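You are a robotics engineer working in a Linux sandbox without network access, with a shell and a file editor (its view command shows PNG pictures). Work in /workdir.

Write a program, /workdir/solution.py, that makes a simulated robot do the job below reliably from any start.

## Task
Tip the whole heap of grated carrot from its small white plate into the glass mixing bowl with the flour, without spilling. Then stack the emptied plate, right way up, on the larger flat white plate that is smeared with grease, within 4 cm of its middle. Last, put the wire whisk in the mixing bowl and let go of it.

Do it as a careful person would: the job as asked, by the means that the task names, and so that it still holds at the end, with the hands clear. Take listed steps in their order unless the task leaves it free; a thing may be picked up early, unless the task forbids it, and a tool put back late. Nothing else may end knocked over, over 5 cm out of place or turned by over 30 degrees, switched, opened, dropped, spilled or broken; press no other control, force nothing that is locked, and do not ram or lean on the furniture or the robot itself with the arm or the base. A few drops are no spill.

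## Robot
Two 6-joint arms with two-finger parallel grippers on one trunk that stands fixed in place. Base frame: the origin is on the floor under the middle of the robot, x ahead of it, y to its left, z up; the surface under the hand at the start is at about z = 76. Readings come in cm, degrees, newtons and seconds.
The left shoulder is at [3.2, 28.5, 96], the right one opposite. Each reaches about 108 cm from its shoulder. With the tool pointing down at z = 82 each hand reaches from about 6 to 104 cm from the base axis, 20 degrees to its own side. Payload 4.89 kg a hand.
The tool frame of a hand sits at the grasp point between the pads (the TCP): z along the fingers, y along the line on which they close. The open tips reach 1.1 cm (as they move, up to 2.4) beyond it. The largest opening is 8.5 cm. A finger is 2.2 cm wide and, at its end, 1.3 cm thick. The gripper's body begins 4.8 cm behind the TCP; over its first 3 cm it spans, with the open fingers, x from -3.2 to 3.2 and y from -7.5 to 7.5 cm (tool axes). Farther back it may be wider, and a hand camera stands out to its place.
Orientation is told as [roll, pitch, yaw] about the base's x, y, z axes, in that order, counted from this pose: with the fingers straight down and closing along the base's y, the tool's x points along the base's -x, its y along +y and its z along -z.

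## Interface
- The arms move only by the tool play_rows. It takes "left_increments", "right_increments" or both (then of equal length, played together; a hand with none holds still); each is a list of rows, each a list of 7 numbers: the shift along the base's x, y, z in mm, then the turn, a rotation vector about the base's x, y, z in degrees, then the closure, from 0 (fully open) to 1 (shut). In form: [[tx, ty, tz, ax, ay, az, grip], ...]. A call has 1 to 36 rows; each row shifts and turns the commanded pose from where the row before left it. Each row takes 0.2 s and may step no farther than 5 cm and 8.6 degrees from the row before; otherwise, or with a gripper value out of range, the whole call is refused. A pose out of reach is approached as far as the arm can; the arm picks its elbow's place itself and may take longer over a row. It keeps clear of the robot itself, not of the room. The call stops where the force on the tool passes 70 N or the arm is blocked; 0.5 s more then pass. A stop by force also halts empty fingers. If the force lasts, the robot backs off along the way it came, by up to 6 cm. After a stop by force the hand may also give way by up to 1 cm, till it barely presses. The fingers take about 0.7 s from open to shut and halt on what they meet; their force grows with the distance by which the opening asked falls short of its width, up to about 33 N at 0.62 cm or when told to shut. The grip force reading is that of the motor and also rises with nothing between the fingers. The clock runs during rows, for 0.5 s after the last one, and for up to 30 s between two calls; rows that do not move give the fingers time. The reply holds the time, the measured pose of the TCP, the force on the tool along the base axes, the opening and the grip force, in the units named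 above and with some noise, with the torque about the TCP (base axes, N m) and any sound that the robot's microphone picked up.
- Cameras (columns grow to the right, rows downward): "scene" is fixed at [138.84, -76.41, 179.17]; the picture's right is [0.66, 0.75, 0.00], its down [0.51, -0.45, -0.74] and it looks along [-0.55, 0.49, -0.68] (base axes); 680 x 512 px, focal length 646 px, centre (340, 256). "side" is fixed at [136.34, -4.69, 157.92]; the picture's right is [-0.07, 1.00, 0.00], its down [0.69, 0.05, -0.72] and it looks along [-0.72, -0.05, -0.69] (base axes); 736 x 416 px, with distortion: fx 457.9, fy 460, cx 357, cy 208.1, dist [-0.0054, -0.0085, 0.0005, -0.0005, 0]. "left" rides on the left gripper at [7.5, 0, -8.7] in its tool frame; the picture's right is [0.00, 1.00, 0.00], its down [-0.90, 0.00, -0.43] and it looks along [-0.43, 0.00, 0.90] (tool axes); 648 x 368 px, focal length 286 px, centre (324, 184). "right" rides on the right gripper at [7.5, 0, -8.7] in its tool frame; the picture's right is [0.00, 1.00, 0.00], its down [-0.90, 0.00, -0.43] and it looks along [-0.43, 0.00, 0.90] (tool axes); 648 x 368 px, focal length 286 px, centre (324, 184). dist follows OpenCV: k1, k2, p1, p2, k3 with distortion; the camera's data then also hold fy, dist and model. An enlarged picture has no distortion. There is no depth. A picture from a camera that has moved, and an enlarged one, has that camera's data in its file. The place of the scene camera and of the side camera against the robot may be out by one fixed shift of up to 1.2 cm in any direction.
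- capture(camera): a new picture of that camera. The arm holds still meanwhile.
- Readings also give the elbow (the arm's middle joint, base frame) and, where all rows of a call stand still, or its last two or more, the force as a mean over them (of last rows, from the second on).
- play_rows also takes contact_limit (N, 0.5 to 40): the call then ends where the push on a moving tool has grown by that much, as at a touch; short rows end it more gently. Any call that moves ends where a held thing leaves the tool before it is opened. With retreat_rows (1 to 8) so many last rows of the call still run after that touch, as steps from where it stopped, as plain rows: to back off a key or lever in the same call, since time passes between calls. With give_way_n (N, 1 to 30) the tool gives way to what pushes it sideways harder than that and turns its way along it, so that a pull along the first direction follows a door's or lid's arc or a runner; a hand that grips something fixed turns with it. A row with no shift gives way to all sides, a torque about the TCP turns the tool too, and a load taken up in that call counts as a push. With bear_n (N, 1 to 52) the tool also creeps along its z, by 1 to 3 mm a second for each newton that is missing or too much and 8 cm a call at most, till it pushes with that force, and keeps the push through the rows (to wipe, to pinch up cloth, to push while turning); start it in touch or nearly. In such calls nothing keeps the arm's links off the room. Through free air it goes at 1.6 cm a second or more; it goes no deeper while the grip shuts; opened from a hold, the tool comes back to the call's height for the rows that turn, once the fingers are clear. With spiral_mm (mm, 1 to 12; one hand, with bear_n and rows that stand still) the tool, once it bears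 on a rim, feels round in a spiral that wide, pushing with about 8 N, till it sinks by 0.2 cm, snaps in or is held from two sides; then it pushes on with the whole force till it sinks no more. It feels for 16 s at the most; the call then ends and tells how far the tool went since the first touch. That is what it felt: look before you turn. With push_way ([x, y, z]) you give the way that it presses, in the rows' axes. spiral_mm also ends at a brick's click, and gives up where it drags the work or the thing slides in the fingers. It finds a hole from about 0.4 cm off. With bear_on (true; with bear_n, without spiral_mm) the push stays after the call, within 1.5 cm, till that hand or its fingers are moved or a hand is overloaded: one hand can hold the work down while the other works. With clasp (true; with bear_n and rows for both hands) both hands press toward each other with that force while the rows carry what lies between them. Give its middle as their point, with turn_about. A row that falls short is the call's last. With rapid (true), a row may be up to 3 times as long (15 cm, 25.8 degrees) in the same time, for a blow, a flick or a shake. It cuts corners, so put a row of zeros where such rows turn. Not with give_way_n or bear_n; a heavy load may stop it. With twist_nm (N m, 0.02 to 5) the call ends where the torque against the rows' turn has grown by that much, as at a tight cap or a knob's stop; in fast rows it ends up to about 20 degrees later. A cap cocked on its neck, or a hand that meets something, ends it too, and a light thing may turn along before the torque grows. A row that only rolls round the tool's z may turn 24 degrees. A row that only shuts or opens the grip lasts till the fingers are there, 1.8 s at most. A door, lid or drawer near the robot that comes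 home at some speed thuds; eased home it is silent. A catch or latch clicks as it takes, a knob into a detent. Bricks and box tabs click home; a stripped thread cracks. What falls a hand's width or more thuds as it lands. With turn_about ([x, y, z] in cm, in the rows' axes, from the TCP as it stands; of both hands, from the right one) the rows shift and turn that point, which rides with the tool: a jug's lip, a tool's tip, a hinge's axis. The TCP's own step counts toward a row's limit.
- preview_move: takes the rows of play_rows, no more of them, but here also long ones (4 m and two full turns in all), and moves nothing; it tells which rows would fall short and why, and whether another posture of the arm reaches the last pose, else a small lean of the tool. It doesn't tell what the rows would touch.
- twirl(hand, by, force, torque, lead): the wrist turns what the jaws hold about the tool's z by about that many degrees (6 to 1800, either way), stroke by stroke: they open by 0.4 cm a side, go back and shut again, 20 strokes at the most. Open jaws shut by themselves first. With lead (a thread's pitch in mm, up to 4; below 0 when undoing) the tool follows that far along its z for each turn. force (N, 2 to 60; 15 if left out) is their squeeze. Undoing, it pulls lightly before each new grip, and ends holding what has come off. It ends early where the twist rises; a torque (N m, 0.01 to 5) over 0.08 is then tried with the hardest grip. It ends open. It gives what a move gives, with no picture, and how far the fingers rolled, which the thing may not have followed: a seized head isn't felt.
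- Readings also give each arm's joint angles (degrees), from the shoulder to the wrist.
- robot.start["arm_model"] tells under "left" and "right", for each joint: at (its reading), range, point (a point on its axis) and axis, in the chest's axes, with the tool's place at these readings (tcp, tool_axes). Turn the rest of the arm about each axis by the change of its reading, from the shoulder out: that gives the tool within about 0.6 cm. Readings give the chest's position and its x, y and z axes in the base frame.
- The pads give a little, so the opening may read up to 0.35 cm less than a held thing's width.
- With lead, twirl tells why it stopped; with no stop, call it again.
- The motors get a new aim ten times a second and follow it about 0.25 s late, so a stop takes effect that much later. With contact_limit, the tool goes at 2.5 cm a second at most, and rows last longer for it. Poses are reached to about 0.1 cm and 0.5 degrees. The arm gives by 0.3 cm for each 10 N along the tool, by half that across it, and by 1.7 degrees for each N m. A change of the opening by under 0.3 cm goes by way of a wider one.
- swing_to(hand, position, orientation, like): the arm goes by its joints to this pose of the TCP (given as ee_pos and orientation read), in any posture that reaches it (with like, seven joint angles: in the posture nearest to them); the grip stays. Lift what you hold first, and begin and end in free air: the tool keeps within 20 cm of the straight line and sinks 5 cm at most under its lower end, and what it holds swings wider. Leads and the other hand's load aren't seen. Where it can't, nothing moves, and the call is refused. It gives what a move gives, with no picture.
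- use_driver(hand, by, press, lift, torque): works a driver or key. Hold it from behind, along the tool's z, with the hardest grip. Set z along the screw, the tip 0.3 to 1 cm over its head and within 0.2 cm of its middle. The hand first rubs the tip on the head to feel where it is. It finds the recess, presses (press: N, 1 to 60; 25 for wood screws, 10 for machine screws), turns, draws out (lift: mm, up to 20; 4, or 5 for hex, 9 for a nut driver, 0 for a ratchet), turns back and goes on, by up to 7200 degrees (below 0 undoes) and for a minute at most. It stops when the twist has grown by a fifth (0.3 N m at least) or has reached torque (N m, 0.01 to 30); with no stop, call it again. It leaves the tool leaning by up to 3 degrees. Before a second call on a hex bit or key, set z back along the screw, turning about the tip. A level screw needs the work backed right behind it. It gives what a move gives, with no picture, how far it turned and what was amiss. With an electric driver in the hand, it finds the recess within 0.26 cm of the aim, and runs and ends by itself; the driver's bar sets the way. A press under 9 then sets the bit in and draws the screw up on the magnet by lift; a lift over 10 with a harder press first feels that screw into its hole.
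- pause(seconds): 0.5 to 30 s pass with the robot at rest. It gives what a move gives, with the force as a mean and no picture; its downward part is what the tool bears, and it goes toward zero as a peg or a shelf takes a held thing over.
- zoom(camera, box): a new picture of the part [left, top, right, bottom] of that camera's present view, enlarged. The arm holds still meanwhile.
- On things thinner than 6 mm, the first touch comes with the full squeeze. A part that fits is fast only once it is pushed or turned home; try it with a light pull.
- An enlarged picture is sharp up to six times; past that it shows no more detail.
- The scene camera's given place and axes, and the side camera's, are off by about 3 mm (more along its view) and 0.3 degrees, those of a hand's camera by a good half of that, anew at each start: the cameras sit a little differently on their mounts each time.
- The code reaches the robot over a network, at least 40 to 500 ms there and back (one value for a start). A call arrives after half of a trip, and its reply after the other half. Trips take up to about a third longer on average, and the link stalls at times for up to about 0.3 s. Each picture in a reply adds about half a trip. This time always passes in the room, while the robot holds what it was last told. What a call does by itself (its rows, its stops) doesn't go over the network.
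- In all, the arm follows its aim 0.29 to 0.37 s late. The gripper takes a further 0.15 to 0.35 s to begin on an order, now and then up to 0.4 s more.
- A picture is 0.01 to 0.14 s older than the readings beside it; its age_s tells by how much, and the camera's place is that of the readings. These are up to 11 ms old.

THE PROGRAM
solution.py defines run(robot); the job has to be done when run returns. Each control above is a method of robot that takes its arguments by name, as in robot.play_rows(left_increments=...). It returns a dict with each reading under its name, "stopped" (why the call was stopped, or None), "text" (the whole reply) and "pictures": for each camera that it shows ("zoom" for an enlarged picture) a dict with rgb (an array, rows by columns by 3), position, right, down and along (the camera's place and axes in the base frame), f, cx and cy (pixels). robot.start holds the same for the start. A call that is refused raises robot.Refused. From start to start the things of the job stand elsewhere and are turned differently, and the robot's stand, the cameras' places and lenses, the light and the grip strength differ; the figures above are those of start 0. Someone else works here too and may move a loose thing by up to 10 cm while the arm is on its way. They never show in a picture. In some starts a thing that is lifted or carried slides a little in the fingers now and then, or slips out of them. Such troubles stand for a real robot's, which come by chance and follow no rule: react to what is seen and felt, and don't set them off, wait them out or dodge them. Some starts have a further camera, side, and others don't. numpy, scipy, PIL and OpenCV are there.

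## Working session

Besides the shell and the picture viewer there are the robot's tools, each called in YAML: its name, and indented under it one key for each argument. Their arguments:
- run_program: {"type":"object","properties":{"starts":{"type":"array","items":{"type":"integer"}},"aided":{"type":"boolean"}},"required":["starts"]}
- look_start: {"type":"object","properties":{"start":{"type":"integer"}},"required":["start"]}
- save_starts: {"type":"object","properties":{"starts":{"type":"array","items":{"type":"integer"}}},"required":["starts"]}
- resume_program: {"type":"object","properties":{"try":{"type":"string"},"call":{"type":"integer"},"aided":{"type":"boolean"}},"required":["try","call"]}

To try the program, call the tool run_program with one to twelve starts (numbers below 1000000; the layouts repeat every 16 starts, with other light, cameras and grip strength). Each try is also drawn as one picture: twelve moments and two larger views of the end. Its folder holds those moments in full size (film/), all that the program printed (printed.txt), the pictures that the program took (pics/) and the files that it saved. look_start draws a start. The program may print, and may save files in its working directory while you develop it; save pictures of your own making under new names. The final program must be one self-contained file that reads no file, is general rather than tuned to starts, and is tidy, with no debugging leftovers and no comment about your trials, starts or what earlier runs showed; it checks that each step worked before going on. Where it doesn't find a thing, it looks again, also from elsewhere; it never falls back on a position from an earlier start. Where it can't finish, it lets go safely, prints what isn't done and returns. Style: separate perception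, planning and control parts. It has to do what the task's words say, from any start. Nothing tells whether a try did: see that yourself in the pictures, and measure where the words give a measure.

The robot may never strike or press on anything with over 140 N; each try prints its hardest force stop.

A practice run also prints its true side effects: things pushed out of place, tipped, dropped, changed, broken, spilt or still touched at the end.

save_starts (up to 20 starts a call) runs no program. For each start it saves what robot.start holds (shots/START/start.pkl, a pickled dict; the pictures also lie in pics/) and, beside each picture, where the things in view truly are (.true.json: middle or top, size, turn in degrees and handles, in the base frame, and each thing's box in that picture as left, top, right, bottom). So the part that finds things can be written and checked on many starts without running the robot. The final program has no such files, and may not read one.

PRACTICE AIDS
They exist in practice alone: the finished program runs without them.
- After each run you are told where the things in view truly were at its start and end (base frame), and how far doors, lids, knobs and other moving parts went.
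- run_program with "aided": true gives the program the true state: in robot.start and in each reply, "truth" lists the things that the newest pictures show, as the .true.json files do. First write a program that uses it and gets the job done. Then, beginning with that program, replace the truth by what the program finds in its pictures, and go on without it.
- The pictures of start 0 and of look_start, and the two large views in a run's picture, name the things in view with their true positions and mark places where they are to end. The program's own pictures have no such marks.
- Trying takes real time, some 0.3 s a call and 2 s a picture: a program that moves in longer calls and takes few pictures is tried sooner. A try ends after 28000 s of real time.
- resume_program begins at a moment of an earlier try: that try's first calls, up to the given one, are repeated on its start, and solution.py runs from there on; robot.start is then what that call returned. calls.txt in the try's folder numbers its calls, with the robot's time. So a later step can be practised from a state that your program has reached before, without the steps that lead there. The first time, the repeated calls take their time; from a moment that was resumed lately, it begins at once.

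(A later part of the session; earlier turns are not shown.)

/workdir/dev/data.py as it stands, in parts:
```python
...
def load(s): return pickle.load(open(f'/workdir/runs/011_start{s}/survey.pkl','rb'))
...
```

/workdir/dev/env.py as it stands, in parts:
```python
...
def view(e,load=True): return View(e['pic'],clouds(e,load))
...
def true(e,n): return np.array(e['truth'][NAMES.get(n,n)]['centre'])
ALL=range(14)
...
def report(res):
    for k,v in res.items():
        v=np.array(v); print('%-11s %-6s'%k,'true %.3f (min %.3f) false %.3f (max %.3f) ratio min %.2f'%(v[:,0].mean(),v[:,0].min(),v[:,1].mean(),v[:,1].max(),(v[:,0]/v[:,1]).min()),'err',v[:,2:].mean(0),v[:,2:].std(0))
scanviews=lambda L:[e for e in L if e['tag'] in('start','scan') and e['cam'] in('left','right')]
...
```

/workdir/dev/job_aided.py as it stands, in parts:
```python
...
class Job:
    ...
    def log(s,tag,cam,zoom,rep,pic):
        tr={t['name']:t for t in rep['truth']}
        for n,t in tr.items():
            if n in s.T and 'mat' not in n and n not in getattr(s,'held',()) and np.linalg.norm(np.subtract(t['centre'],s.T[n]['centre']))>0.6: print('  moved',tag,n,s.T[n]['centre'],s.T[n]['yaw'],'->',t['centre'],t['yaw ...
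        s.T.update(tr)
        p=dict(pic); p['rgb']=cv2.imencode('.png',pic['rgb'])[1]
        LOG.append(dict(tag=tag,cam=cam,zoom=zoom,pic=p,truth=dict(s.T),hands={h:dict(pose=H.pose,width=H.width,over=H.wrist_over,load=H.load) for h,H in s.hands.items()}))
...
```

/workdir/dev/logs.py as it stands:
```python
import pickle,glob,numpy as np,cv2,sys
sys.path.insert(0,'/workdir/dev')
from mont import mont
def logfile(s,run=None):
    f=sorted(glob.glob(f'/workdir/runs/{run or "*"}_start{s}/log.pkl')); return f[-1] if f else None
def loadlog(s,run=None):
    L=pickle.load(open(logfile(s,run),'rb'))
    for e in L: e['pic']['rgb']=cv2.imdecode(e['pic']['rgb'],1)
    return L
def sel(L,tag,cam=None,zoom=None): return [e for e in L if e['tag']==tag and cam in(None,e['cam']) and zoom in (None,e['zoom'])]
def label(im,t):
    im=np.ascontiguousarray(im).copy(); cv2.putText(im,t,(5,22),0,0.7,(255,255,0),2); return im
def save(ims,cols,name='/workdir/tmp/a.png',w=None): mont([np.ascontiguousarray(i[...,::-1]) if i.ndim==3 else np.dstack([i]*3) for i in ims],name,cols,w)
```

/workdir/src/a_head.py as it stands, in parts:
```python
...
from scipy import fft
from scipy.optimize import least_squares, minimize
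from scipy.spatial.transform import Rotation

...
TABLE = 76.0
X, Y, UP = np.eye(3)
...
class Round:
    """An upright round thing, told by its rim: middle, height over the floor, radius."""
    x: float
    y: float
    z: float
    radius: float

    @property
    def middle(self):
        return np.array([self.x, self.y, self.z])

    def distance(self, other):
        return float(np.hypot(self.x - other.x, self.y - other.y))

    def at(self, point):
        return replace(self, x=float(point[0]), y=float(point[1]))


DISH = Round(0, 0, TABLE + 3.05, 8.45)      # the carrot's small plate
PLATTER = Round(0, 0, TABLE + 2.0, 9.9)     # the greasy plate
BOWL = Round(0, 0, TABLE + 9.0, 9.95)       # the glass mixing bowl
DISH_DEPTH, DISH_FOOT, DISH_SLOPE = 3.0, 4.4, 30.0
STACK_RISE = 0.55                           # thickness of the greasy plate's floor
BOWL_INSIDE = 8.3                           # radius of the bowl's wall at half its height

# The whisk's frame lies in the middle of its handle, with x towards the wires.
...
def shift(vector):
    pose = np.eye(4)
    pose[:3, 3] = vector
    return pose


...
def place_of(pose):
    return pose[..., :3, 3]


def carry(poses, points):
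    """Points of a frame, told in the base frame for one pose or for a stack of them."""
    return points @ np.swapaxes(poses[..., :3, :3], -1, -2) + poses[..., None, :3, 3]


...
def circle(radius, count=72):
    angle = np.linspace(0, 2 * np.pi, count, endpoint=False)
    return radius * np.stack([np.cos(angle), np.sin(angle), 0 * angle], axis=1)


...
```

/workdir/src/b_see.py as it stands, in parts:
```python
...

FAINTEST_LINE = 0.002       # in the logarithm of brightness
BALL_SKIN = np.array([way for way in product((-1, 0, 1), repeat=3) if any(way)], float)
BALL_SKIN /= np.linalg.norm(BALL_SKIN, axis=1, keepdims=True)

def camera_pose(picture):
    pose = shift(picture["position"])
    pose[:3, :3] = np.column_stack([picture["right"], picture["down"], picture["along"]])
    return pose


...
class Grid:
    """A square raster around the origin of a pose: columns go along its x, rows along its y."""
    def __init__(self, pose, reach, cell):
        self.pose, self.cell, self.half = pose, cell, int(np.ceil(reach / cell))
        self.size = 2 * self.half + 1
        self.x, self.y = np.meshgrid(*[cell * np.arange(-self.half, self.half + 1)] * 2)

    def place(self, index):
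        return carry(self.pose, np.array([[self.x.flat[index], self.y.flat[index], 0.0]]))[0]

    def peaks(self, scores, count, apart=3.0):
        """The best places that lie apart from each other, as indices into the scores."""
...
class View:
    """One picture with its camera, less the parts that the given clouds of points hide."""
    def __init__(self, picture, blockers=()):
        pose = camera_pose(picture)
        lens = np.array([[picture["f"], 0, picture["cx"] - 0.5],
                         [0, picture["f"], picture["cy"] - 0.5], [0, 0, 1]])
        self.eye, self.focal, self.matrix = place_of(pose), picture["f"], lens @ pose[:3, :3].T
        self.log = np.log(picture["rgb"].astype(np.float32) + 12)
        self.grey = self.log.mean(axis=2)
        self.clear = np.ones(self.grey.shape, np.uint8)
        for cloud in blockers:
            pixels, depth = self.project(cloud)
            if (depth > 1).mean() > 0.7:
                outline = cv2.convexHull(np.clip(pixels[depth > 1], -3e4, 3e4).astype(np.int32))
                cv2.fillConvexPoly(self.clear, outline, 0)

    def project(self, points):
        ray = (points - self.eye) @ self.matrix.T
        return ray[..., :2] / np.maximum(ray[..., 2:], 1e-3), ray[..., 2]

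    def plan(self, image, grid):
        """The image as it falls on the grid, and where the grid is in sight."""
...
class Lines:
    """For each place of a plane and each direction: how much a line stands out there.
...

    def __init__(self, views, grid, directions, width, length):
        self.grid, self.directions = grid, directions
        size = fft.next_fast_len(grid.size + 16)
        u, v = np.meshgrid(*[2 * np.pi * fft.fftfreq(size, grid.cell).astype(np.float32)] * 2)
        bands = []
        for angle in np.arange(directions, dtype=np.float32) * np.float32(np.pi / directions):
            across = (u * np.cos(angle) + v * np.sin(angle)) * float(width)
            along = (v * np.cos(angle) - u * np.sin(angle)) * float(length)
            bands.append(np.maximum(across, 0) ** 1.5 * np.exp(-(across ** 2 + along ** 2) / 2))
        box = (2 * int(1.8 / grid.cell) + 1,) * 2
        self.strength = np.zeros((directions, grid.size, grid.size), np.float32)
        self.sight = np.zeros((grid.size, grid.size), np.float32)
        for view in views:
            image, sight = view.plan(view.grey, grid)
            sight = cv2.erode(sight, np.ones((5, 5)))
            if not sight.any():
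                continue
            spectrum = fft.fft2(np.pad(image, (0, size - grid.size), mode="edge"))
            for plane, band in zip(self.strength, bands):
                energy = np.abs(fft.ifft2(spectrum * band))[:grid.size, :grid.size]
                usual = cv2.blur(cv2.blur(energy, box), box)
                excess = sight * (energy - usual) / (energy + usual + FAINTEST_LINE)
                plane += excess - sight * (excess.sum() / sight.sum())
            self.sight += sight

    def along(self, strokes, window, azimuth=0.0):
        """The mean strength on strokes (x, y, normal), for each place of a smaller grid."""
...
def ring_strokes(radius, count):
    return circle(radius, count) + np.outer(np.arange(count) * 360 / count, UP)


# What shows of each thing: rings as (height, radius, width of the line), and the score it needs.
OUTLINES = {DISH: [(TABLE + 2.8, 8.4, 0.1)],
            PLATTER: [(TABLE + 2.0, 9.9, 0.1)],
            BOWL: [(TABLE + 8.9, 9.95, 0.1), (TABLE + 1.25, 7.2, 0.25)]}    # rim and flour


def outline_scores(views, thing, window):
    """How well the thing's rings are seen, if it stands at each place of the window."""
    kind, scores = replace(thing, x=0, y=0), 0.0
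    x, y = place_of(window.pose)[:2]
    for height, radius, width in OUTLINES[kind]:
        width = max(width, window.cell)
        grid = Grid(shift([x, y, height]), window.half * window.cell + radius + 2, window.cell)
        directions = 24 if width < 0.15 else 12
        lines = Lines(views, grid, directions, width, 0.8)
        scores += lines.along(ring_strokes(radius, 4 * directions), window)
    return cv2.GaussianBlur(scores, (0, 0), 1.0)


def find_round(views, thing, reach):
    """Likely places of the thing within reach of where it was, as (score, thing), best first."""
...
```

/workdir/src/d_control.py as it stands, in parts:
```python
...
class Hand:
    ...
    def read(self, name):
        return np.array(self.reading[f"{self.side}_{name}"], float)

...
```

View /workdir/start0/pics/000_scene.png

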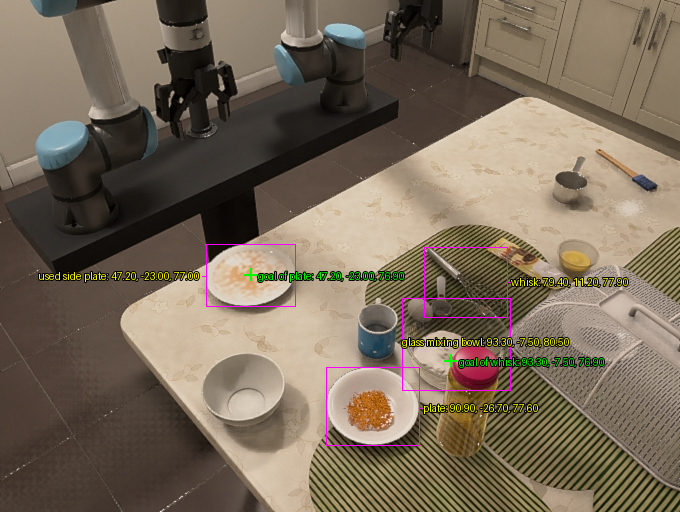

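```bash
cd /workdir && cat > dev/ev3.py <<'EOF'
exec(open('/workdir/dev/env.py').read())
def find_obstacles(views, around, reach, count=10):
    window = Grid(shift([*around[:2], 0]), reach, 0.3)
    sizes = list(product(np.arange(TABLE + 5, TABLE + 27, 0.7), np.arange(3.0, 8.5, 0.3)))
    best, which = np.zeros((window.size, window.size), np.float32), np.zeros((window.size, window.size), int)
    last=None
    for k,(height, radius) in enumerate(sizes):
        if height!=last: lines = Lines(views, Grid(shift([*around[:2], height]), reach + 9, 0.3), 12, 0.3, 0.8); last=height
        scores = lines.along(ring_strokes(radius, 48), window)
        which[scores>best]=k; best=np.maximum(best,scores)
    return [(float(best.flat[i]), Round(*window.place(i)[:2], *sizes[which.flat[i]])) for i in window.peaks(best,count,5.0)]
import sys
for s in map(int,sys.argv[1:]):
    L=loadlog(s); E=scanviews(L); b=true(E[-1],'bowl'); t=time.time()
    r=find_obstacles([view(e) for e in E],(75,-10),42,9)
    print(s,'%.0fs'%(time.time()-t),' | '.join('%.2f (%.1f %.1f z%.1f r%.1f)'%(sc,o.x-b[0]+93.3,o.y-b[1]-2.5,o.z,o.radius) for sc,o in r))
EOF
(python3 dev/ev3.py 0 1 2 3 > tmp/o1.txt &  python3 dev/ev3.py 4 5 6 7 > tmp/o2.txt; wait); cat tmp/o1.txt tmp/o2.txt
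python3 - <<'EOF'
import json,glob
for s in range(16):
    d={}
    for f in glob.glob(f'/workdir/shots/{s}/pics/*.true.json'):
        j=json.load(open(f)); j=j if isinstance(j,list) else j.get('things',j)
        for t in j: d[t['name']]=t
    print(s,*[(n[:6],t['centre'],t['yaw']) for n,t in sorted(d.items()) if n in('plate','whisk','used side plate','glass mixing bowl')])
EOF
```

```text
0 8s 0.46 (79.5 -10.1 z85.2 r3.6) | 0.42 (74.4 -38.0 z83.1 r7.2) | 0.32 (43.2 -20.9 z102.7 r5.4) | 0.29 (104.7 -13.7 z97.8 r3.9) | 0.28 (75.3 -31.4 z102.7 r3.0) | 0.28 (66.3 30.1 z97.8 r3.0) | 0.28 (46.5 1.9 z102.0 r5.1) | 0.26 (68.4 -33.8 z96.4 r4.8) | 0.26 (104.4 22.3 z88.7 r3.0)
1 7s 0.43 (80.1 -10.5 z85.2 r3.6) | 0.42 (74.7 -38.7 z83.1 r7.2) | 0.35 (42.3 -1.8 z102.7 r5.4) | 0.30 (44.7 -6.6 z93.6 r6.9) | 0.27 (104.7 -14.1 z98.5 r3.6) | 0.27 (89.4 -22.2 z81.0 r8.1) | 0.26 (70.2 25.5 z97.1 r3.0) | 0.26 (51.0 -25.8 z102.7 r3.3) | 0.26 (33.6 25.5 z84.5 r3.0)
2 8s 0.46 (80.2 -10.1 z84.5 r3.9) | 0.45 (74.8 -38.6 z82.4 r7.5) | 0.33 (40.3 3.1 z102.7 r5.1) | 0.32 (44.2 -20.9 z102.0 r4.8) | 0.27 (72.7 -31.7 z102.7 r3.0) | 0.27 (43.0 -2.9 z92.9 r6.9) | 0.25 (105.1 -14.0 z94.3 r3.9) | 0.25 (91.6 -24.2 z102.0 r4.8) | 0.25 (50.8 4.0 z95.7 r4.5)
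3 7s 0.45 (79.8 -10.3 z85.2 r3.6) | 0.44 (74.4 -38.5 z83.1 r7.5) | 0.38 (50.4 1.1 z102.0 r4.5) | 0.33 (48.6 -25.3 z102.0 r5.4) | 0.29 (71.7 29.3 z94.3 r3.0) | 0.29 (96.0 -9.7 z102.7 r3.0) | 0.28 (105.3 -14.2 z97.8 r4.2) | 0.28 (104.1 21.5 z88.7 r3.3) | 0.25 (89.1 -22.6 z81.0 r8.1)
4 11s 0.46 (80.3 -10.5 z84.5 r3.6) | 0.45 (74.9 -39.0 z82.4 r7.5) | 0.38 (48.2 0.0 z101.3 r5.4) | 0.33 (47.6 -5.1 z92.9 r7.2) | 0.30 (52.4 -23.7 z100.6 r4.5) | 0.30 (100.7 -12.3 z100.6 r3.3) | 0.26 (105.5 -14.1 z97.8 r3.9) | 0.26 (75.2 -0.6 z102.7 r3.6) | 0.26 (47.9 -10.2 z84.5 r8.4)
5 7s 0.45 (75.0 -39.1 z82.4 r7.5) | 0.44 (80.4 -10.3 z84.5 r3.9) | 0.40 (46.8 5.0 z102.0 r5.1) | 0.32 (48.0 -16.0 z100.6 r5.4) | 0.29 (95.7 -9.4 z102.7 r3.0) | 0.28 (105.3 -13.9 z97.8 r3.9) | 0.27 (69.0 -36.4 z92.9 r6.0) | 0.26 (47.4 -1.0 z89.4 r7.5) | 0.25 (71.4 29.3 z94.3 r3.0)
6 7s 0.43 (74.8 -39.0 z82.4 r7.5) | 0.42 (80.2 -10.8 z84.5 r3.6) | 0.37 (48.4 -20.7 z96.4 r6.0) | 0.29 (45.4 2.1 z102.7 r4.5) | 0.27 (78.1 20.4 z102.0 r3.3) | 0.27 (34.0 3.0 z82.4 r3.0) | 0.27 (33.4 -11.7 z81.0 r3.3) | 0.27 (105.4 -14.1 z97.8 r3.6) | 0.26 (34.0 -2.1 z86.6 r3.0)
7 8s 0.46 (79.8 -10.5 z85.2 r3.6) | 0.44 (74.7 -38.4 z83.1 r7.2) | 0.41 (47.1 0.3 z102.7 r4.5) | 0.37 (47.1 -4.8 z94.3 r6.6) | 0.29 (52.2 -22.8 z97.8 r4.8) | 0.28 (47.7 -9.9 z85.9 r8.1) | 0.26 (104.1 -13.8 z98.5 r3.9) | 0.26 (89.4 -22.5 z81.0 r8.1) | 0.25 (71.1 27.0 z95.0 r3.0)
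0 ('glass ', [93.3, -7.5, 80.5], -90.0) ('plate', [90.9, -26.7, 77.6], -90.0) ('used s', [47.2, -23.0, 77.0], -136.0) ('whisk', [79.4, 11.2, 77.9], -11.0)
1 ('glass ', [93.3, 2.5, 80.5], -90.0) ('plate', [90.9, -16.8, 77.6], -90.0) ('used s', [47.5, -8.9, 77.0], 129.0) ('whisk', [79.4, 21.2, 77.9], -11.0)
2 ('glass ', [98.3, -7.5, 80.5], -90.0) ('plate', [95.9, -26.8, 77.6], -90.0) ('used s', [51.9, -17.1, 77.0], -165.0) ('whisk', [84.4, 11.2, 77.9], -11.0)
3 ('glass ', [93.3, -2.5, 80.5], -90.0) ('plate', [90.9, -21.7, 77.6], -90.0) ('used s', [50.5, -17.3, 77.0], 16.0) ('whisk', [79.4, 16.2, 77.9], -11.0)
4 ('glass ', [88.3, 2.5, 80.5], -90.0) ('plate', [85.9, -16.8, 77.6], -90.0) ('used s', [42.0, -9.3, 77.0], 175.0) ('whisk', [74.4, 21.2, 77.9], -11.0)
5 ('glass ', [93.3, -2.5, 80.5], -90.0) ('plate', [90.9, -21.8, 77.6], -90.0) ('used s', [47.6, -6.7, 77.0], 23.0) ('whisk', [79.4, 16.2, 77.9], -11.0)
6 ('glass ', [98.3, 2.5, 80.5], -90.0) ('plate', [95.9, -16.8, 77.6], -90.0) ('used s', [58.4, -12.9, 77.0], -171.0) ('whisk', [84.4, 21.2, 77.9], -11.0)
7 ('glass ', [93.3, 2.5, 80.5], -90.0) ('plate', [90.9, -16.8, 77.6], -90.0) ('used s', [48.1, -9.4, 77.0], -165.0) ('whisk', [79.4, 21.2, 77.9], -11.0)
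8 ('glass ', [93.3, -2.5, 80.5], -90.0) ('plate', [90.9, -21.8, 77.6], -90.0) ('used s', [51.3, -18.8, 77.0], -5.0) ('whisk', [79.4, 16.2, 77.9], -11.0)
9 ('glass ', [93.3, 2.5, 80.5], -90.0) ('plate', [90.9, -16.8, 77.6], -90.0) ('used s', [51.2, 3.6, 77.0], 80.0) ('whisk', [79.4, 21.2, 77.9], -11.0)
10 ('glass ', [88.3, -2.5, 80.5], -90.0) ('plate', [85.9, -21.7, 77.6], -90.0) ('used s', [40.5, -16.9, 77.0], 151.0) ('whisk', [74.4, 16.2, 77.9], -11.0)
11 ('glass ', [93.3, -7.5, 80.5], -90.0) ('plate', [90.9, -26.7, 77.6], -90.0) ('used s', [48.4, -21.0, 77.0], -95.0) ('whisk', [79.4, 11.2, 77.9], -11.0)
12 ('glass ', [98.3, -2.5, 80.5], -90.0) ('plate', [95.9, -21.8, 77.6], -90.0) ('used s', [51.9, -12.3, 77.0], 52.0) ('whisk', [84.4, 16.2, 77.9], -11.0)
13 ('glass ', [93.3, -2.5, 80.5], -90.0) ('plate', [90.9, -21.8, 77.6], -90.0) ('used s', [52.3, -20.2, 77.0], 152.0) ('whisk', [79.4, 16.2, 77.9], -11.0)
14 ('glass ', [93.3, 2.5, 80.5], -90.0) ('plate', [90.9, -16.8, 77.6], -90.0) ('used s', [50.6, -11.7, 77.0], -20.0) ('whisk', [79.4, 21.2, 77.9], -11.0)
15 ('glass ', [93.3, -7.5, 80.5], -90.0) ('plate', [90.9, -26.8, 77.6], -90.0) ('used s', [51.3, -11.8, 77.0], 3.0) ('whisk', [79.4, 11.2, 77.9], -11.0)
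```

```bash
cd /workdir && cat > tmp/v1.py <<'EOF'
exec(open('/workdir/dev/env.py').read())
L=loadlog(3); E=scanviews(L)
save([e['pic']['rgb'] for e in E],2)
EOF
python3 tmp/v1.py
```

```text
(no output)
```

View /workdir/tmp/a.png

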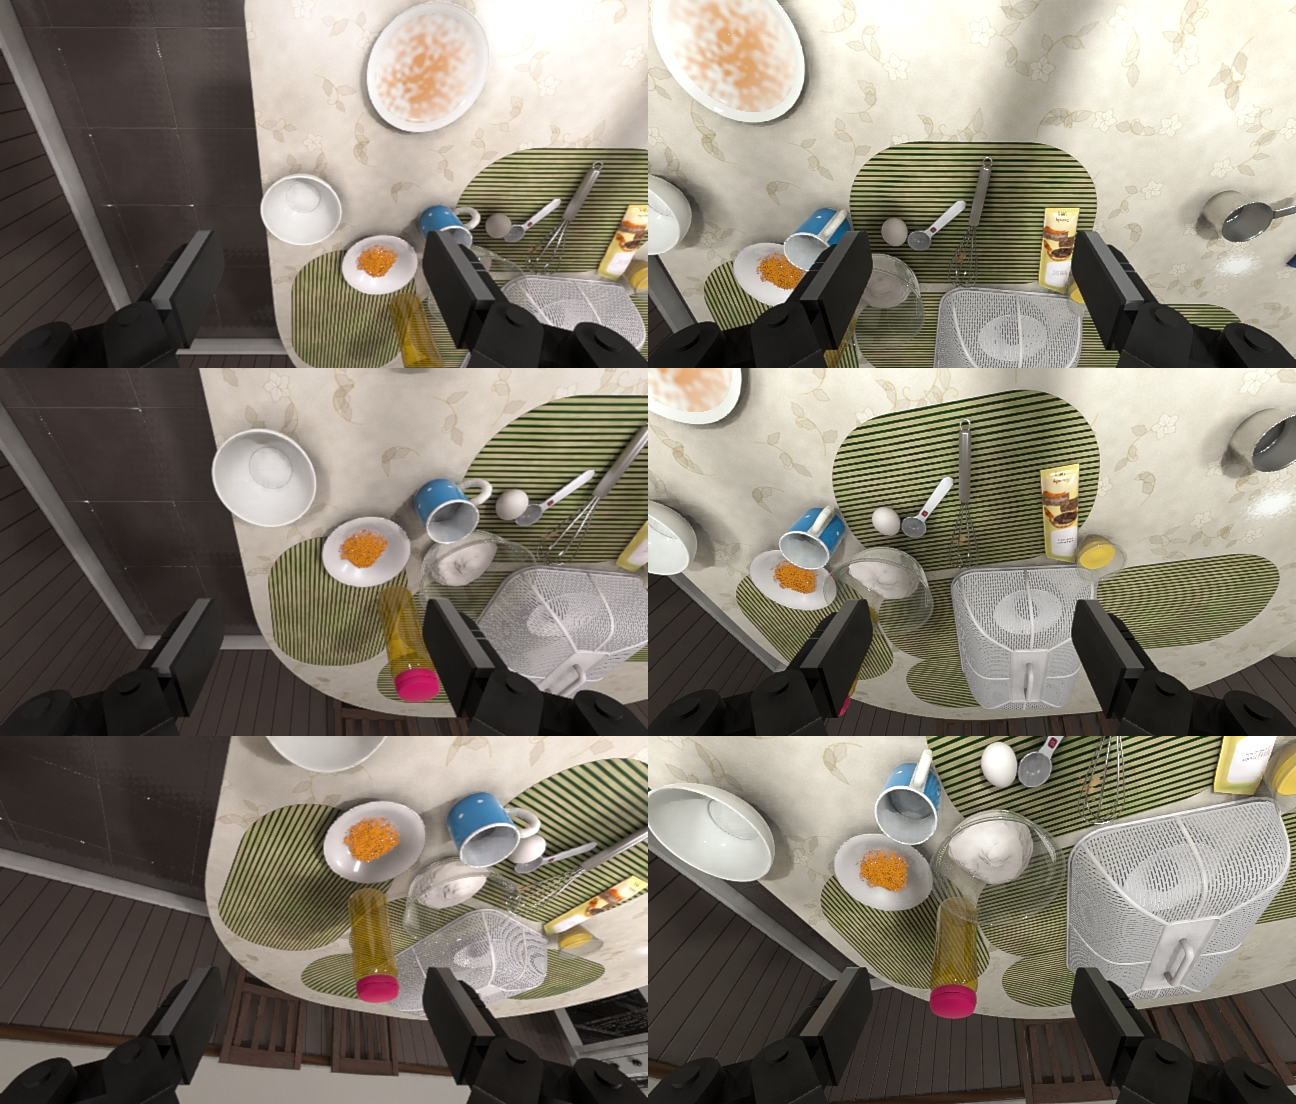

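```bash
cd /workdir && python3 - <<'EOF'
import re
p='src/a_head.py'; s=open(p).read()
s=s.replace('''BOWL = Round(0, 0, TABLE + 9.0, 9.95)       # the glass mixing bowl
''','''BOWL = Round(0, 0, TABLE + 9.0, 9.95)       # the glass mixing bowl
MUG = Round(0, 0, TABLE + 9.0, 4.2)
BASIN = Round(0, 0, TABLE + 7.0, 7.6)       # the empty white bowl
BOTTLE = Round(0, 0, TABLE + 22.3, 4.3)
''')
s=s.replace('''    def at(self, point):''','''    @property
    def kind(self):
        return self.at((0, 0))

    def at(self, point):''')
s=s.replace('''    def distance(self, other):
        return float(np.hypot(self.x - other.x, self.y - other.y))

    @property
    def kind(self):
        return self.at((0, 0))

''','''    @property
    def kind(self):
        return self.at((0, 0))

    def distance(self, other):
        return float(np.hypot(self.x - other.x, self.y - other.y))

''')
s=s.replace("from scipy.optimize import least_squares, minimize\n","")
open(p,'w').write(s)
p='src/b_see.py'; s=open(p).read()
s=s.replace('''FAINTEST_LINE = 0.002       # in the logarithm of brightness
''','''FAINTEST_LINE = 0.002       # in the logarithm of brightness
GREY, REDNESS = (1 / 3, 1 / 3, 1 / 3), (0.5, -0.5, 0.0)     # weights of red, green and blue
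''')
s=s.replace('''        self.grey = self.log.mean(axis=2)
        self.clear = np.ones(self.grey.shape, np.uint8)''','''        self.clear = np.ones(self.log.shape[:2], np.uint8)''')
s=s.replace("def __init__(self, views, grid, directions, width, length):","def __init__(self, views, grid, directions, width, length, shade=GREY):")
s=s.replace("view.plan(view.grey, grid)","view.plan(view.log @ np.float32(shade), grid)")
s=s.replace('''# What shows of each thing: rings as (height, radius, width of the line), and the score it needs.
OUTLINES = {DISH: [(TABLE + 2.8, 8.4, 0.1)],
            PLATTER: [(TABLE + 2.0, 9.9, 0.1)],
            BOWL: [(TABLE + 8.9, 9.95, 0.1), (TABLE + 1.25, 7.2, 0.25)]}    # rim and flour
''','''# What shows of each thing: rings as (height over the table, radius, width of the line, shade).
OUTLINES = {DISH: [(2.8, 8.4, 0.1, GREY)],
            PLATTER: [(2.0, 9.9, 0.1, GREY)],
            BOWL: [(8.9, 9.95, 0.1, GREY), (1.25, 7.2, 0.25, GREY)],    # rim and flour
            MUG: [(8.8, 3.8, 0.2, GREY)],
            BASIN: [(6.7, 7.4, 0.2, GREY)],
            BOTTLE: [(22.0, 3.8, 0.25, REDNESS)]}                       # its cap
''')
s=s.replace('''    kind, scores = replace(thing, x=0, y=0), 0.0
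    x, y = place_of(window.pose)[:2]
    for height, radius, width in OUTLINES[kind]:
        width = max(width, window.cell)
        grid = Grid(shift([x, y, height]), window.half * window.cell + radius + 2, window.cell)
        directions = 24 if width < 0.15 else 12
        lines = Lines(views, grid, directions, width, 0.8)''','''    (x, y), scores = place_of(window.pose)[:2], 0.0
    for height, radius, width, shade in OUTLINES[thing.kind]:
        width = max(width, window.cell)
        grid = Grid(shift([x, y, TABLE + height]), window.half * window.cell + radius + 2, window.cell)
        directions = 24 if width < 0.15 else 12
        lines = Lines(views, grid, directions, width, 0.8, shade)''')
open(p,'w').write(s)
EOF
cat > dev/ev3.py <<'EOF'
exec(open('/workdir/dev/env.py').read())
res={}
for s in ALL:
    L=loadlog(s); E=scanviews(L); b=true(E[-1],'bowl'); V=[view(e) for e in E]
    for n,M,c in (('mug',MUG,(80,-10.3)),('basin',BASIN,(74.7,-38.7)),('bottle',BOTTLE,(105.2,-13.9))):
        c=np.array(c)+b[:2]-(93.3,-2.5)
        r=find_round(V,M.at((72,-5)),50)
        good=[x for x in r if x[1].distance(M.at(c))<2]; bad=[x for x in r if x[1].distance(M.at(c))>=2]
        if not good: print('missed',s,n,r); continue
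        if bad and bad[0][0]>0.8*good[0][0]: print(s,n,r)
        res.setdefault((n,'scan'),[]).append((good[0][0],bad[0][0] if bad else 0.01,*(good[0][1].middle[:2]-c)))
report(res)
EOF
python3 dev/ev3.py
```

```text
mug         scan   true 0.547 (min 0.445) false 0.204 (max 0.253) ratio min 1.76 err [ 0.08 -0.06] [0.15 0.16]
basin       scan   true 0.529 (min 0.454) false 0.162 (max 0.219) ratio min 2.24 err [-0.03  0.02] [0.14 0.14]
bottle      scan   true 0.292 (min 0.238) false 0.117 (max 0.133) ratio min 1.93 err [-0.45 -0.01] [0.46 0.15]
```

```bash
cd /workdir && cat > tmp/v1.py <<'EOF'
exec(open('/workdir/dev/env.py').read())
ims=[]
for s,tags in ((6,('dish_lifted','shaken','platter_hover')),(13,('bowl_hover','emptied','platter_hover'))):
    L=loadlog(s)
    for t in tags:
        e=sel(L,t,'right',False)[-1]; im=e['pic']['rgb'].copy(); v=View(e['pic']); H=e['hands']['right']
        uv,_=v.project(carry(H['pose']@H['load'][0],circle(8.45,60)))
        for p in uv: cv2.circle(im,tuple(int(x) for x in p),1,(255,0,255),-1)
        ims.append(label(im,f'{s} {t}'))
ims=[ims[i] for i in (0,3,1,4,2,5)]
save(ims,2)
EOF
python3 tmp/v1.py
```

```text
(no output)
```

View /workdir/tmp/a.png

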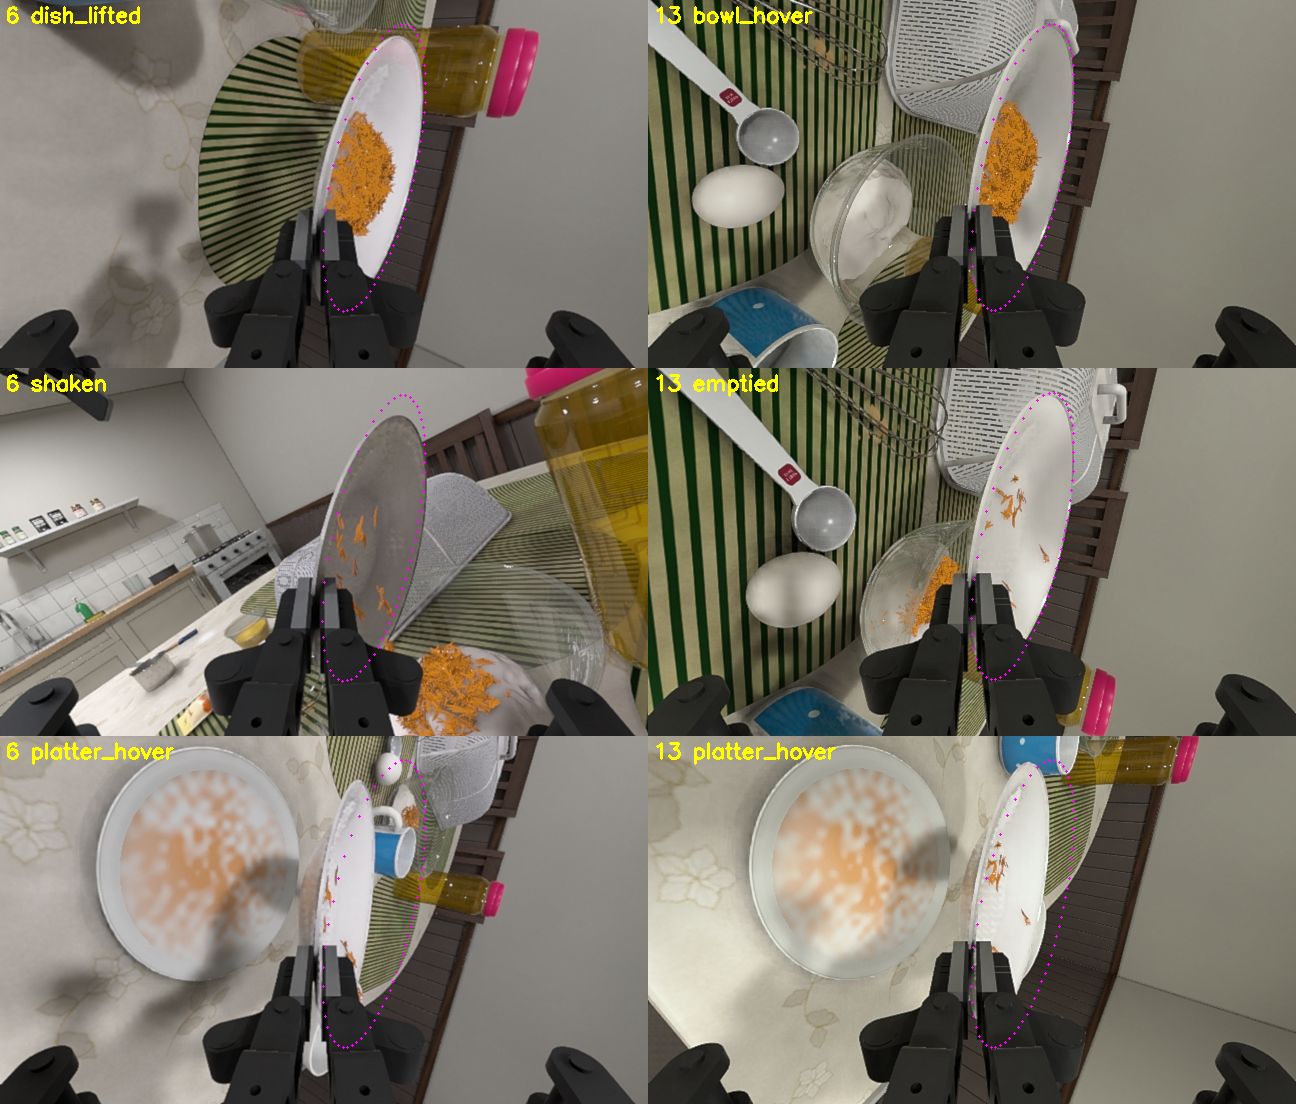

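```bash
cd /workdir && cat > dev/ev4.py <<'EOF'
exec(open('/workdir/dev/env.py').read())
def on_curves(self, curves, eye):
    grid = self.grid
    local, eye = (carry(np.linalg.inv(grid.pose), points) for points in (curves, eye[None]))
    flat = (eye + (local - eye) * eye[:, 2:] / (eye[:, 2:] - local[..., 2:]))[..., :2]
    way = np.roll(flat, 1, axis=-2) - np.roll(flat, -1, axis=-2)
    normal = np.rint(np.arctan2(way[..., 0], -way[..., 1]) / np.pi * self.directions).astype(int) % self.directions
    column, row = np.clip(np.rint(flat / grid.cell).astype(int) + grid.half, 0, grid.size - 1).T
    return self.strength[normal.T, row, column].sum(axis=0) / (self.sight[row, column].sum(axis=0) + 0.2 * len(row))
def slid(grip, amounts):
    poses = np.tile(shift(1.2*UP), (len(amounts), 1, 1))
    poses[:, :3, :3] = Rotation.from_rotvec(amounts[:, :3], degrees=True).as_matrix()
    poses[:, 2, 3] += amounts[:, 3]
    return poses @ shift(-1.2*UP) @ grip
def fit_held_dish(view, tool, grip, cam):
    grid = Grid(cam @ shift(20*UP), 14, 0.08)
    rim = circle(8.35, 90) - 0.1*UP
    side=np.sign(grip[1,2])
    best = np.array([side*6.0,0,0,0.4]); span=np.array([16,24,6,1.6])
    for width in (0.25, 0.1):
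        lines = Lines([view], grid, 24, width, 0.6)
        for rep in range(2):
            trials = best + span*np.array(list(product(np.linspace(-1,1,13),np.linspace(-1,1,13),np.linspace(-1,1,5),np.linspace(-1,1,9))))
            scores = on_curves(lines, carry(tool @ slid(grip, trials), rim), view.eye)
            best = trials[scores.argmax()]; span=span*(0.4 if rep==0 else 0.6)
    return float(scores.max()), slid(grip,best[None])[0], best
import sys
for s in map(int,sys.argv[1:]):
    L=loadlog(s); out=[]
    for t in ('dish_lifted','bowl_hover','shaken','emptied','platter_hover'):
        E=sel(L,t,'right',False)
        if not E: continue
        e=E[-1]; H=e['hands']['right']; t0=time.time()
        sc,g,b=fit_held_dish(view(e,False),H['pose'],H['load'][0],camera_pose(e['pic']))
        T=e['truth']['plate']; D=H['pose']@g; D0=H['pose']@H['load'][0]
        err=lambda D:(np.array(T['centre'])-carry(D,np.array([-1.45*UP]))[0])@H['pose'][:3,:3]
        tilt=lambda D:np.degrees(np.arccos(np.clip(D[2,2],-1,1)))
        print(s,t[:8],'%.2f'%sc,b.round(1),'err',err(D).round(1),'nom',err(D0).round(1),'tilt %.0f/%.0f'%(tilt(D),T['tilt']))
print(time.time()-t0)
EOF
python3 dev/ev4.py 6 13 0 1 2 3
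```

```text
6 dish_lif 0.60 [-3.2 -2.8 -0.3  2.7] err [ 0.1 -0.2 -2.6] nom [-0.3  0.2 -0. ] tilt 4/1
6 bowl_hov 0.54 [-3.3 -2.9  0.6  2.6] err [ 0.1 -0.3 -2.4] nom [-0.3  0.2 -0.1] tilt 4/1
6 shaken 0.63 [-4.7 -7.   0.6  2.2] err [ 0.1 -0.2 -2.1] nom [-0.8  0.4 -0.3] tilt 116/118
6 emptied 0.36 [-7.6 15.2 -5.6  0.4] err [-3.  -0.7  0.1] nom [-0.8  0.2 -0.2] tilt 8/2
6 platter_ 0.43 [13.6 -5.6 -0.8  1.3] err [ 0.1  0.2 -0.4] nom [-0.6 -1.6  1.4] tilt 19/17
13 dish_lif 0.64 [-3.2  1.2 -1.6  1. ] err [-0.2 -0.2 -0.9] nom [ 0.   0.2 -0.1] tilt 4/2
13 bowl_hov 0.47 [ 0.7  9.5 -4.4 -0.9] err [-1.5  0.3  1.7] nom [-0.   0.1  0.7] tilt 1/1
13 shaken 0.67 [-3.6  0.6 -0.9  1. ] err [-0.2  0.  -0.3] nom [-0.1  0.5  0.5] tilt 118/119
13 emptied 0.57 [-2.4 -0.1 -1.9  1.6] err [-0.1 -0.1 -0.9] nom [-0.   0.2  0.6] tilt 3/1
13 platter_ 0.55 [ 4.9 -0.4 -2.3  1.2] err [-0.1 -0.1 -0. ] nom [-0.  -0.7  1.4] tilt 10/10
0 dish_lif 0.62 [-2.4  1.   0.1 -0.3] err [-0.3 -0.   0.4] nom [-0.1  0.3 -0.1] tilt 3/2
0 bowl_hov 0.57 [-2.2  0.4  0.6 -0.3] err [-0.1 -0.1  0.4] nom [-0.1  0.2 -0. ] tilt 2/2
0 shaken 0.64 [-3.1  0.   1.  -0.1] err [-0.  -0.   0.2] nom [-0.1  0.3 -0.1] tilt 120/120
0 emptied 0.55 [-2.4  0.7  0.  -0.5] err [-0.2 -0.   0.5] nom [-0.1  0.3 -0. ] tilt 2/2
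0 platter_ 0.58 [-2.4  0.6  0.  -0.4] err [-0.2 -0.1  0.5] nom [-0.1  0.3 -0. ] tilt 2/3
1 dish_lif 0.64 [-2.7  1.  -0.9  0.5] err [-0.3 -0.1 -0.4] nom [-0.1  0.2  0. ] tilt 3/2
1 bowl_hov 0.56 [-2.6  1.1 -1.   0.5] err [-0.2 -0.1 -0.5] nom [ 0.   0.2 -0.1] tilt 2/1
1 shaken 0.64 [-3.   0.  -0.8  0.1] err [-0.1  0.  -0. ] nom [-0.   0.4 -0.1] tilt 118/119
1 emptied 0.53 [-3.3  0.2 -1.5  1.1] err [-0.2 -0.2 -0.9] nom [-0.1  0.2 -0. ] tilt 3/2
1 platter_ 0.56 [-3.3  0.4 -1.2  0.7] err [-0.2 -0.1 -0.6] nom [-0.1  0.3 -0.1] tilt 2/3
2 dish_lif 0.62 [-3.   0.   0.   0.2] err [-0.  -0.2 -0.1] nom [-0.   0.2 -0.1] tilt 3/2
2 bowl_hov 0.51 [-2.7 -0.6  1.1  0. ] err [ 0.1 -0.2  0. ] nom [-0.1  0.2 -0.1] tilt 3/2
2 shaken 0.62 [-2.7  0.4  0.3 -0.5] err [-0.   0.   0.5] nom [ 0.   0.4 -0.1] tilt 120/120
2 emptied 0.53 [-2.2 -1.1 -0.3 -0.3] err [0.  0.  0.3] nom [-0.1  0.3 -0.2] tilt 2/2
2 platter_ 0.56 [-2.9 -0.4  0.3  0. ] err [ 0.  -0.1 -0. ] nom [-0.   0.3 -0.2] tilt 2/3
3 dish_lif 0.63 [-3.3  0.6 -0.7  1. ] err [-0.2 -0.2 -0.9] nom [-0.1  0.2 -0. ] tilt 4/2
3 bowl_hov 0.52 [-4.  -0.1 -0.1  1.5] err [ 0.  -0.2 -1.3] nom [-0.   0.3 -0.1] tilt 4/2
3 shaken 0.63 [-3.1 -1.   0.7  0.5] err [ 0.1 -0.1 -0.5] nom [-0.   0.3 -0.2] tilt 119/120
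3 emptied 0.54 [-3.8 -0.6 -0.3  1.2] err [ 0.  -0.2 -1.1] nom [-0.   0.3 -0. ] tilt 3/2
3 platter_ 0.58 [-3.8 -0.3 -0.7  1.1] err [-0.1 -0.2 -1. ] nom [-0.1  0.3 -0.1] tilt 2/3
0.9607808589935303
```

```bash
cd /workdir && python3 - <<'EOF'
s=open('dev/ev4.py').read()
a=s.index('def fit_held_dish'); 
s=s[:a]+'''def fit_held_dish(views, tool, grip):
    rim = circle(8.35, 90) - 0.1*UP
    steps = np.array(list(product(*[np.linspace(-1, 1, n) for n in (13,13,5,9)])))
    best, span = np.zeros(4), np.array([20,24,6,2.0])
    for width in (0.3, 0.2, 0.1, 0.1):
        trials = best + span*steps
        rims, scores = carry(tool @ slid(grip, trials), rim), 0
        for view in views:
            facing = shift(place_of(tool@grip)-view.eye) @ view.pose
            scores = scores + on_curves(Lines([view], Grid(facing, 16, 0.09), 24, width, 0.6), rims, view.eye)
        best, span = trials[scores.argmax()], span*0.45
    return float(scores.max())/len(views), slid(grip,best[None])[0], best
def vw(e):
    v=view(e,False); v.pose=camera_pose(e['pic']); return v
import sys
ims=[]
for s in map(int,sys.argv[1:]):
    L=loadlog(s); out=[]
    for t in ('dish_lifted','bowl_hover','emptied'):
        E=sel(L,t,'right',False)[-1:]+sel(L,t,'left',t=='emptied')[-1:]
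        if not E: continue
        e=E[-1]; H=e['hands']['right']; t0=time.time()
        V=[vw(e) for e in E]; sc,g,b=fit_held_dish(V,H['pose'],H['load'][0])
        T=e['truth']['plate']; D=H['pose']@g; D0=H['pose']@H['load'][0]
        err=lambda D:(np.array(T['centre'])-carry(D,np.array([-1.45*UP]))[0])@H['pose'][:3,:3]
        tilt=lambda D:np.degrees(np.arccos(np.clip(D[2,2],-1,1)))
        print(s,t[:8],'%.2f'%sc,b.round(1),'err',err(D).round(1),'nom',err(D0).round(1),'tilt %.0f/%.0f'%(tilt(D),T['tilt']))
        im=e['pic']['rgb'].copy(); im[V[-1].clear==0]//=2
        for p in V[-1].project(carry(D,circle(8.45,60)))[0]: cv2.circle(im,tuple(int(x) for x in p),1,(255,0,255),-1)
        ims.append(im)
print(time.time()-t0); save(ims[:6],3,w=500)
'''
open('dev/ev4.py','w').write(s)
EOF
python3 dev/ev4.py 6 13 0 1 2 3
```

```text
6 dish_lif 0.55 [ 0.  -2.6  0.6  0.3] err [ 0.1  0.2 -0.3] nom [-0.3  0.2 -0. ] tilt 1/1
6 bowl_hov 0.57 [ 0.  -2.2  1.1  0.2] err [ 0.1  0.2 -0.2] nom [-0.3  0.2 -0.1] tilt 0/1
6 emptied 0.43 [ 0.  -8.  -0.6  0.2] err [ 0.2  0.2 -0.3] nom [-0.8  0.2 -0.2] tilt 4/2
13 dish_lif 0.60 [-1.9  1.  -1.6  0.1] err [-0.2 -0.1 -0.1] nom [ 0.   0.2 -0.1] tilt 2/2
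13 bowl_hov 0.52 [-1.  -0.4 -0.9  0.7] err [-0.   0.   0.1] nom [-0.   0.1  0.7] tilt 1/1
13 emptied 0.50 [-1.  -1.  -0.8  0.7] err [ 0.1  0.1 -0. ] nom [-0.   0.2  0.6] tilt 1/1
0 dish_lif 0.57 [-3.   1.  -0.6  0.1] err [-0.3 -0.1 -0. ] nom [-0.1  0.3 -0.1] tilt 3/2
0 bowl_hov 0.55 [-2.1  1.4  0.  -0.3] err [-0.3 -0.1  0.4] nom [-0.1  0.2 -0. ] tilt 2/2
0 emptied 0.48 [-2.5  1.5  0.  -0.2] err [-0.3 -0.   0.3] nom [-0.1  0.3 -0. ] tilt 2/2
1 dish_lif 0.57 [-1.8 -0.4 -0.7 -0.2] err [-0.1 -0.   0.3] nom [-0.1  0.2  0. ] tilt 2/2
1 bowl_hov 0.56 [-1.8  0.4 -0.6 -0.1] err [-0.1 -0.   0.2] nom [ 0.   0.2 -0.1] tilt 2/1
1 emptied 0.45 [-1.9 -1.4 -1.1 -0.1] err [0.  0.  0.2] nom [-0.1  0.2 -0. ] tilt 2/2
2 dish_lif 0.48 [-2.5  1.4 -1.   0.2] err [-0.3 -0.1 -0.2] nom [-0.   0.2 -0.1] tilt 3/2
2 bowl_hov 0.48 [-1.5  0.8  0.5 -0.5] err [-0.1 -0.   0.4] nom [-0.1  0.2 -0.1] tilt 2/2
2 emptied 0.43 [-1.8  0.  -0.9 -0.3] err [-0.1  0.1  0.3] nom [-0.1  0.3 -0.2] tilt 2/2
3 dish_lif 0.59 [-2.1 -0.4 -0.6  0.1] err [-0.1 -0.  -0. ] nom [-0.1  0.2 -0. ] tilt 3/2
3 bowl_hov 0.54 [-2.1 -0.6 -0.6  0.1] err [ 0.   0.  -0.1] nom [-0.   0.3 -0.1] tilt 2/2
3 emptied 0.50 [-2.1 -1.  -1.3  0. ] err [0. 0. 0.] nom [-0.   0.3 -0. ] tilt 2/2
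1.7260730266571045
```

View /workdir/tmp/a.png

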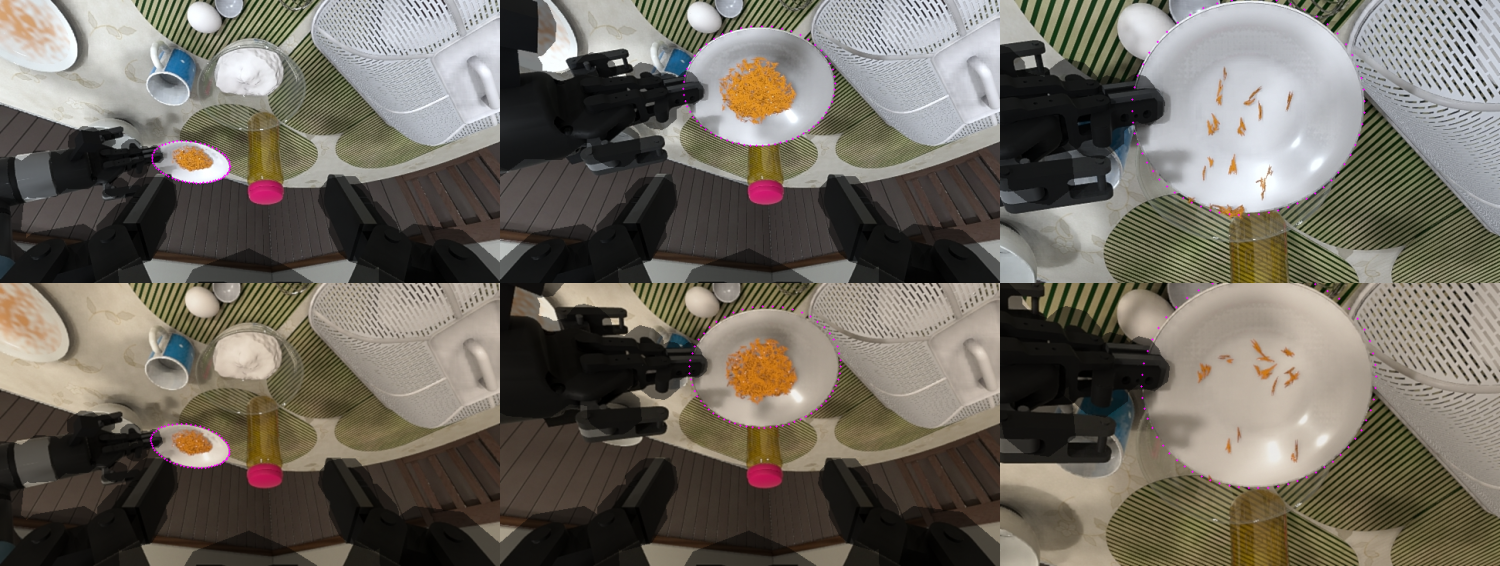

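```bash
cd /workdir && for s in 0 6 10 13; do cat runs/014_start$s/printed.txt | cut -c1-600; echo; done; cat > tmp/v1.py <<'EOF'
exec(open('/workdir/dev/env.py').read())
ims=[]
for s in (0,6,10,13):
    L=pickle.load(open(f'runs/014_start{s}/exp.pkl','rb'))
    for t in ('120','v8','v11','v14','n8'):
        e=[e for e in L if e['tag']==t][-1]; im=cv2.imdecode(e['pic']['rgb'],1); h,w=im.shape[:2]
        ims.append(label(cv2.resize(im[:int(h*.8),w//4:w*3//4],(220,330)),f'{s} {t}'))
save(ims,10,w=160)
EOF
python3 tmp/v1.py
```

```text
touch True depth 2.65 [0.01 0.18 0.75] [ 0.8 -0.1 -0.2] dish moved [ 0.2  0.  -1.5] 0
full 31.3 [-0.   0.2 -0.1]; 0.34 2
120 4.3 [-0.   0.3 -0.1]; v4 4.3 [-0.1  0.3 -0.1]; v8 2.4 [-0.1  0.3 -0.1]; v11 1.5 [-0.   0.3 -0.1]; v14 0.8 [-0.1  0.4 -0.1]; n8 0.8 [-0.   0.3 -0.1]; 

touch True depth 2.82 [-0.    0.23  0.92] [0.4 0.7 0.1] dish moved [ 0.4  0.1 -1.5] 0
full 29.2 [-0.1  0.2 -0.1]; 0.38 2
120 3.1 [-0.5  0.3  0.5]; v4 3.1 [-0.5  0.4  0.4]; v8 2.0 [-0.6  0.4  0.4]; v11 2.0 [-0.6  0.4  0.4]; v14 2.0 [-0.7  0.4  0.5]; n8 1.9 [-0.7  0.4  0.5]; 

touch True depth 2.78 [-0.07  0.28  0.88] [0.  0.1 1.3] dish moved [ 0.3  0.  -1.5] 0
full 27.3 [ 0.1  0.3 -0.1]; 0.36 2
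120 4.5 [-0.   0.4 -0.1]; v4 3.2 [ 0.1  0.4 -0.1]; v8 2.4 [ 0.   0.4 -0.2]; v11 1.8 [-0.5  0.4 -0.2]; v14 1.7 [-0.5  0.4 -0.2]; n8 2.3 [-0.9  0.5 -0.2]; 

touch True depth 3.05 [-0.05  0.33  1.15] [ 0.7 -0.2  1. ] dish moved [ 0.6  0.  -1.5] 0
full 31.8 [ 0.   0.2 -0.1]; 0.34 2
120 3.0 [-0.4  0.3 -0. ]; v4 2.6 [-0.6  0.3 -0.1]; v8 2.6 [-0.7  0.3 -0.1]; v11 2.0 [-0.7  0.3 -0.1]; v14 1.1 [-1.1  0.3 -0.2]; n8 0.8 [-1.2  0.3 -0.1]; 
```

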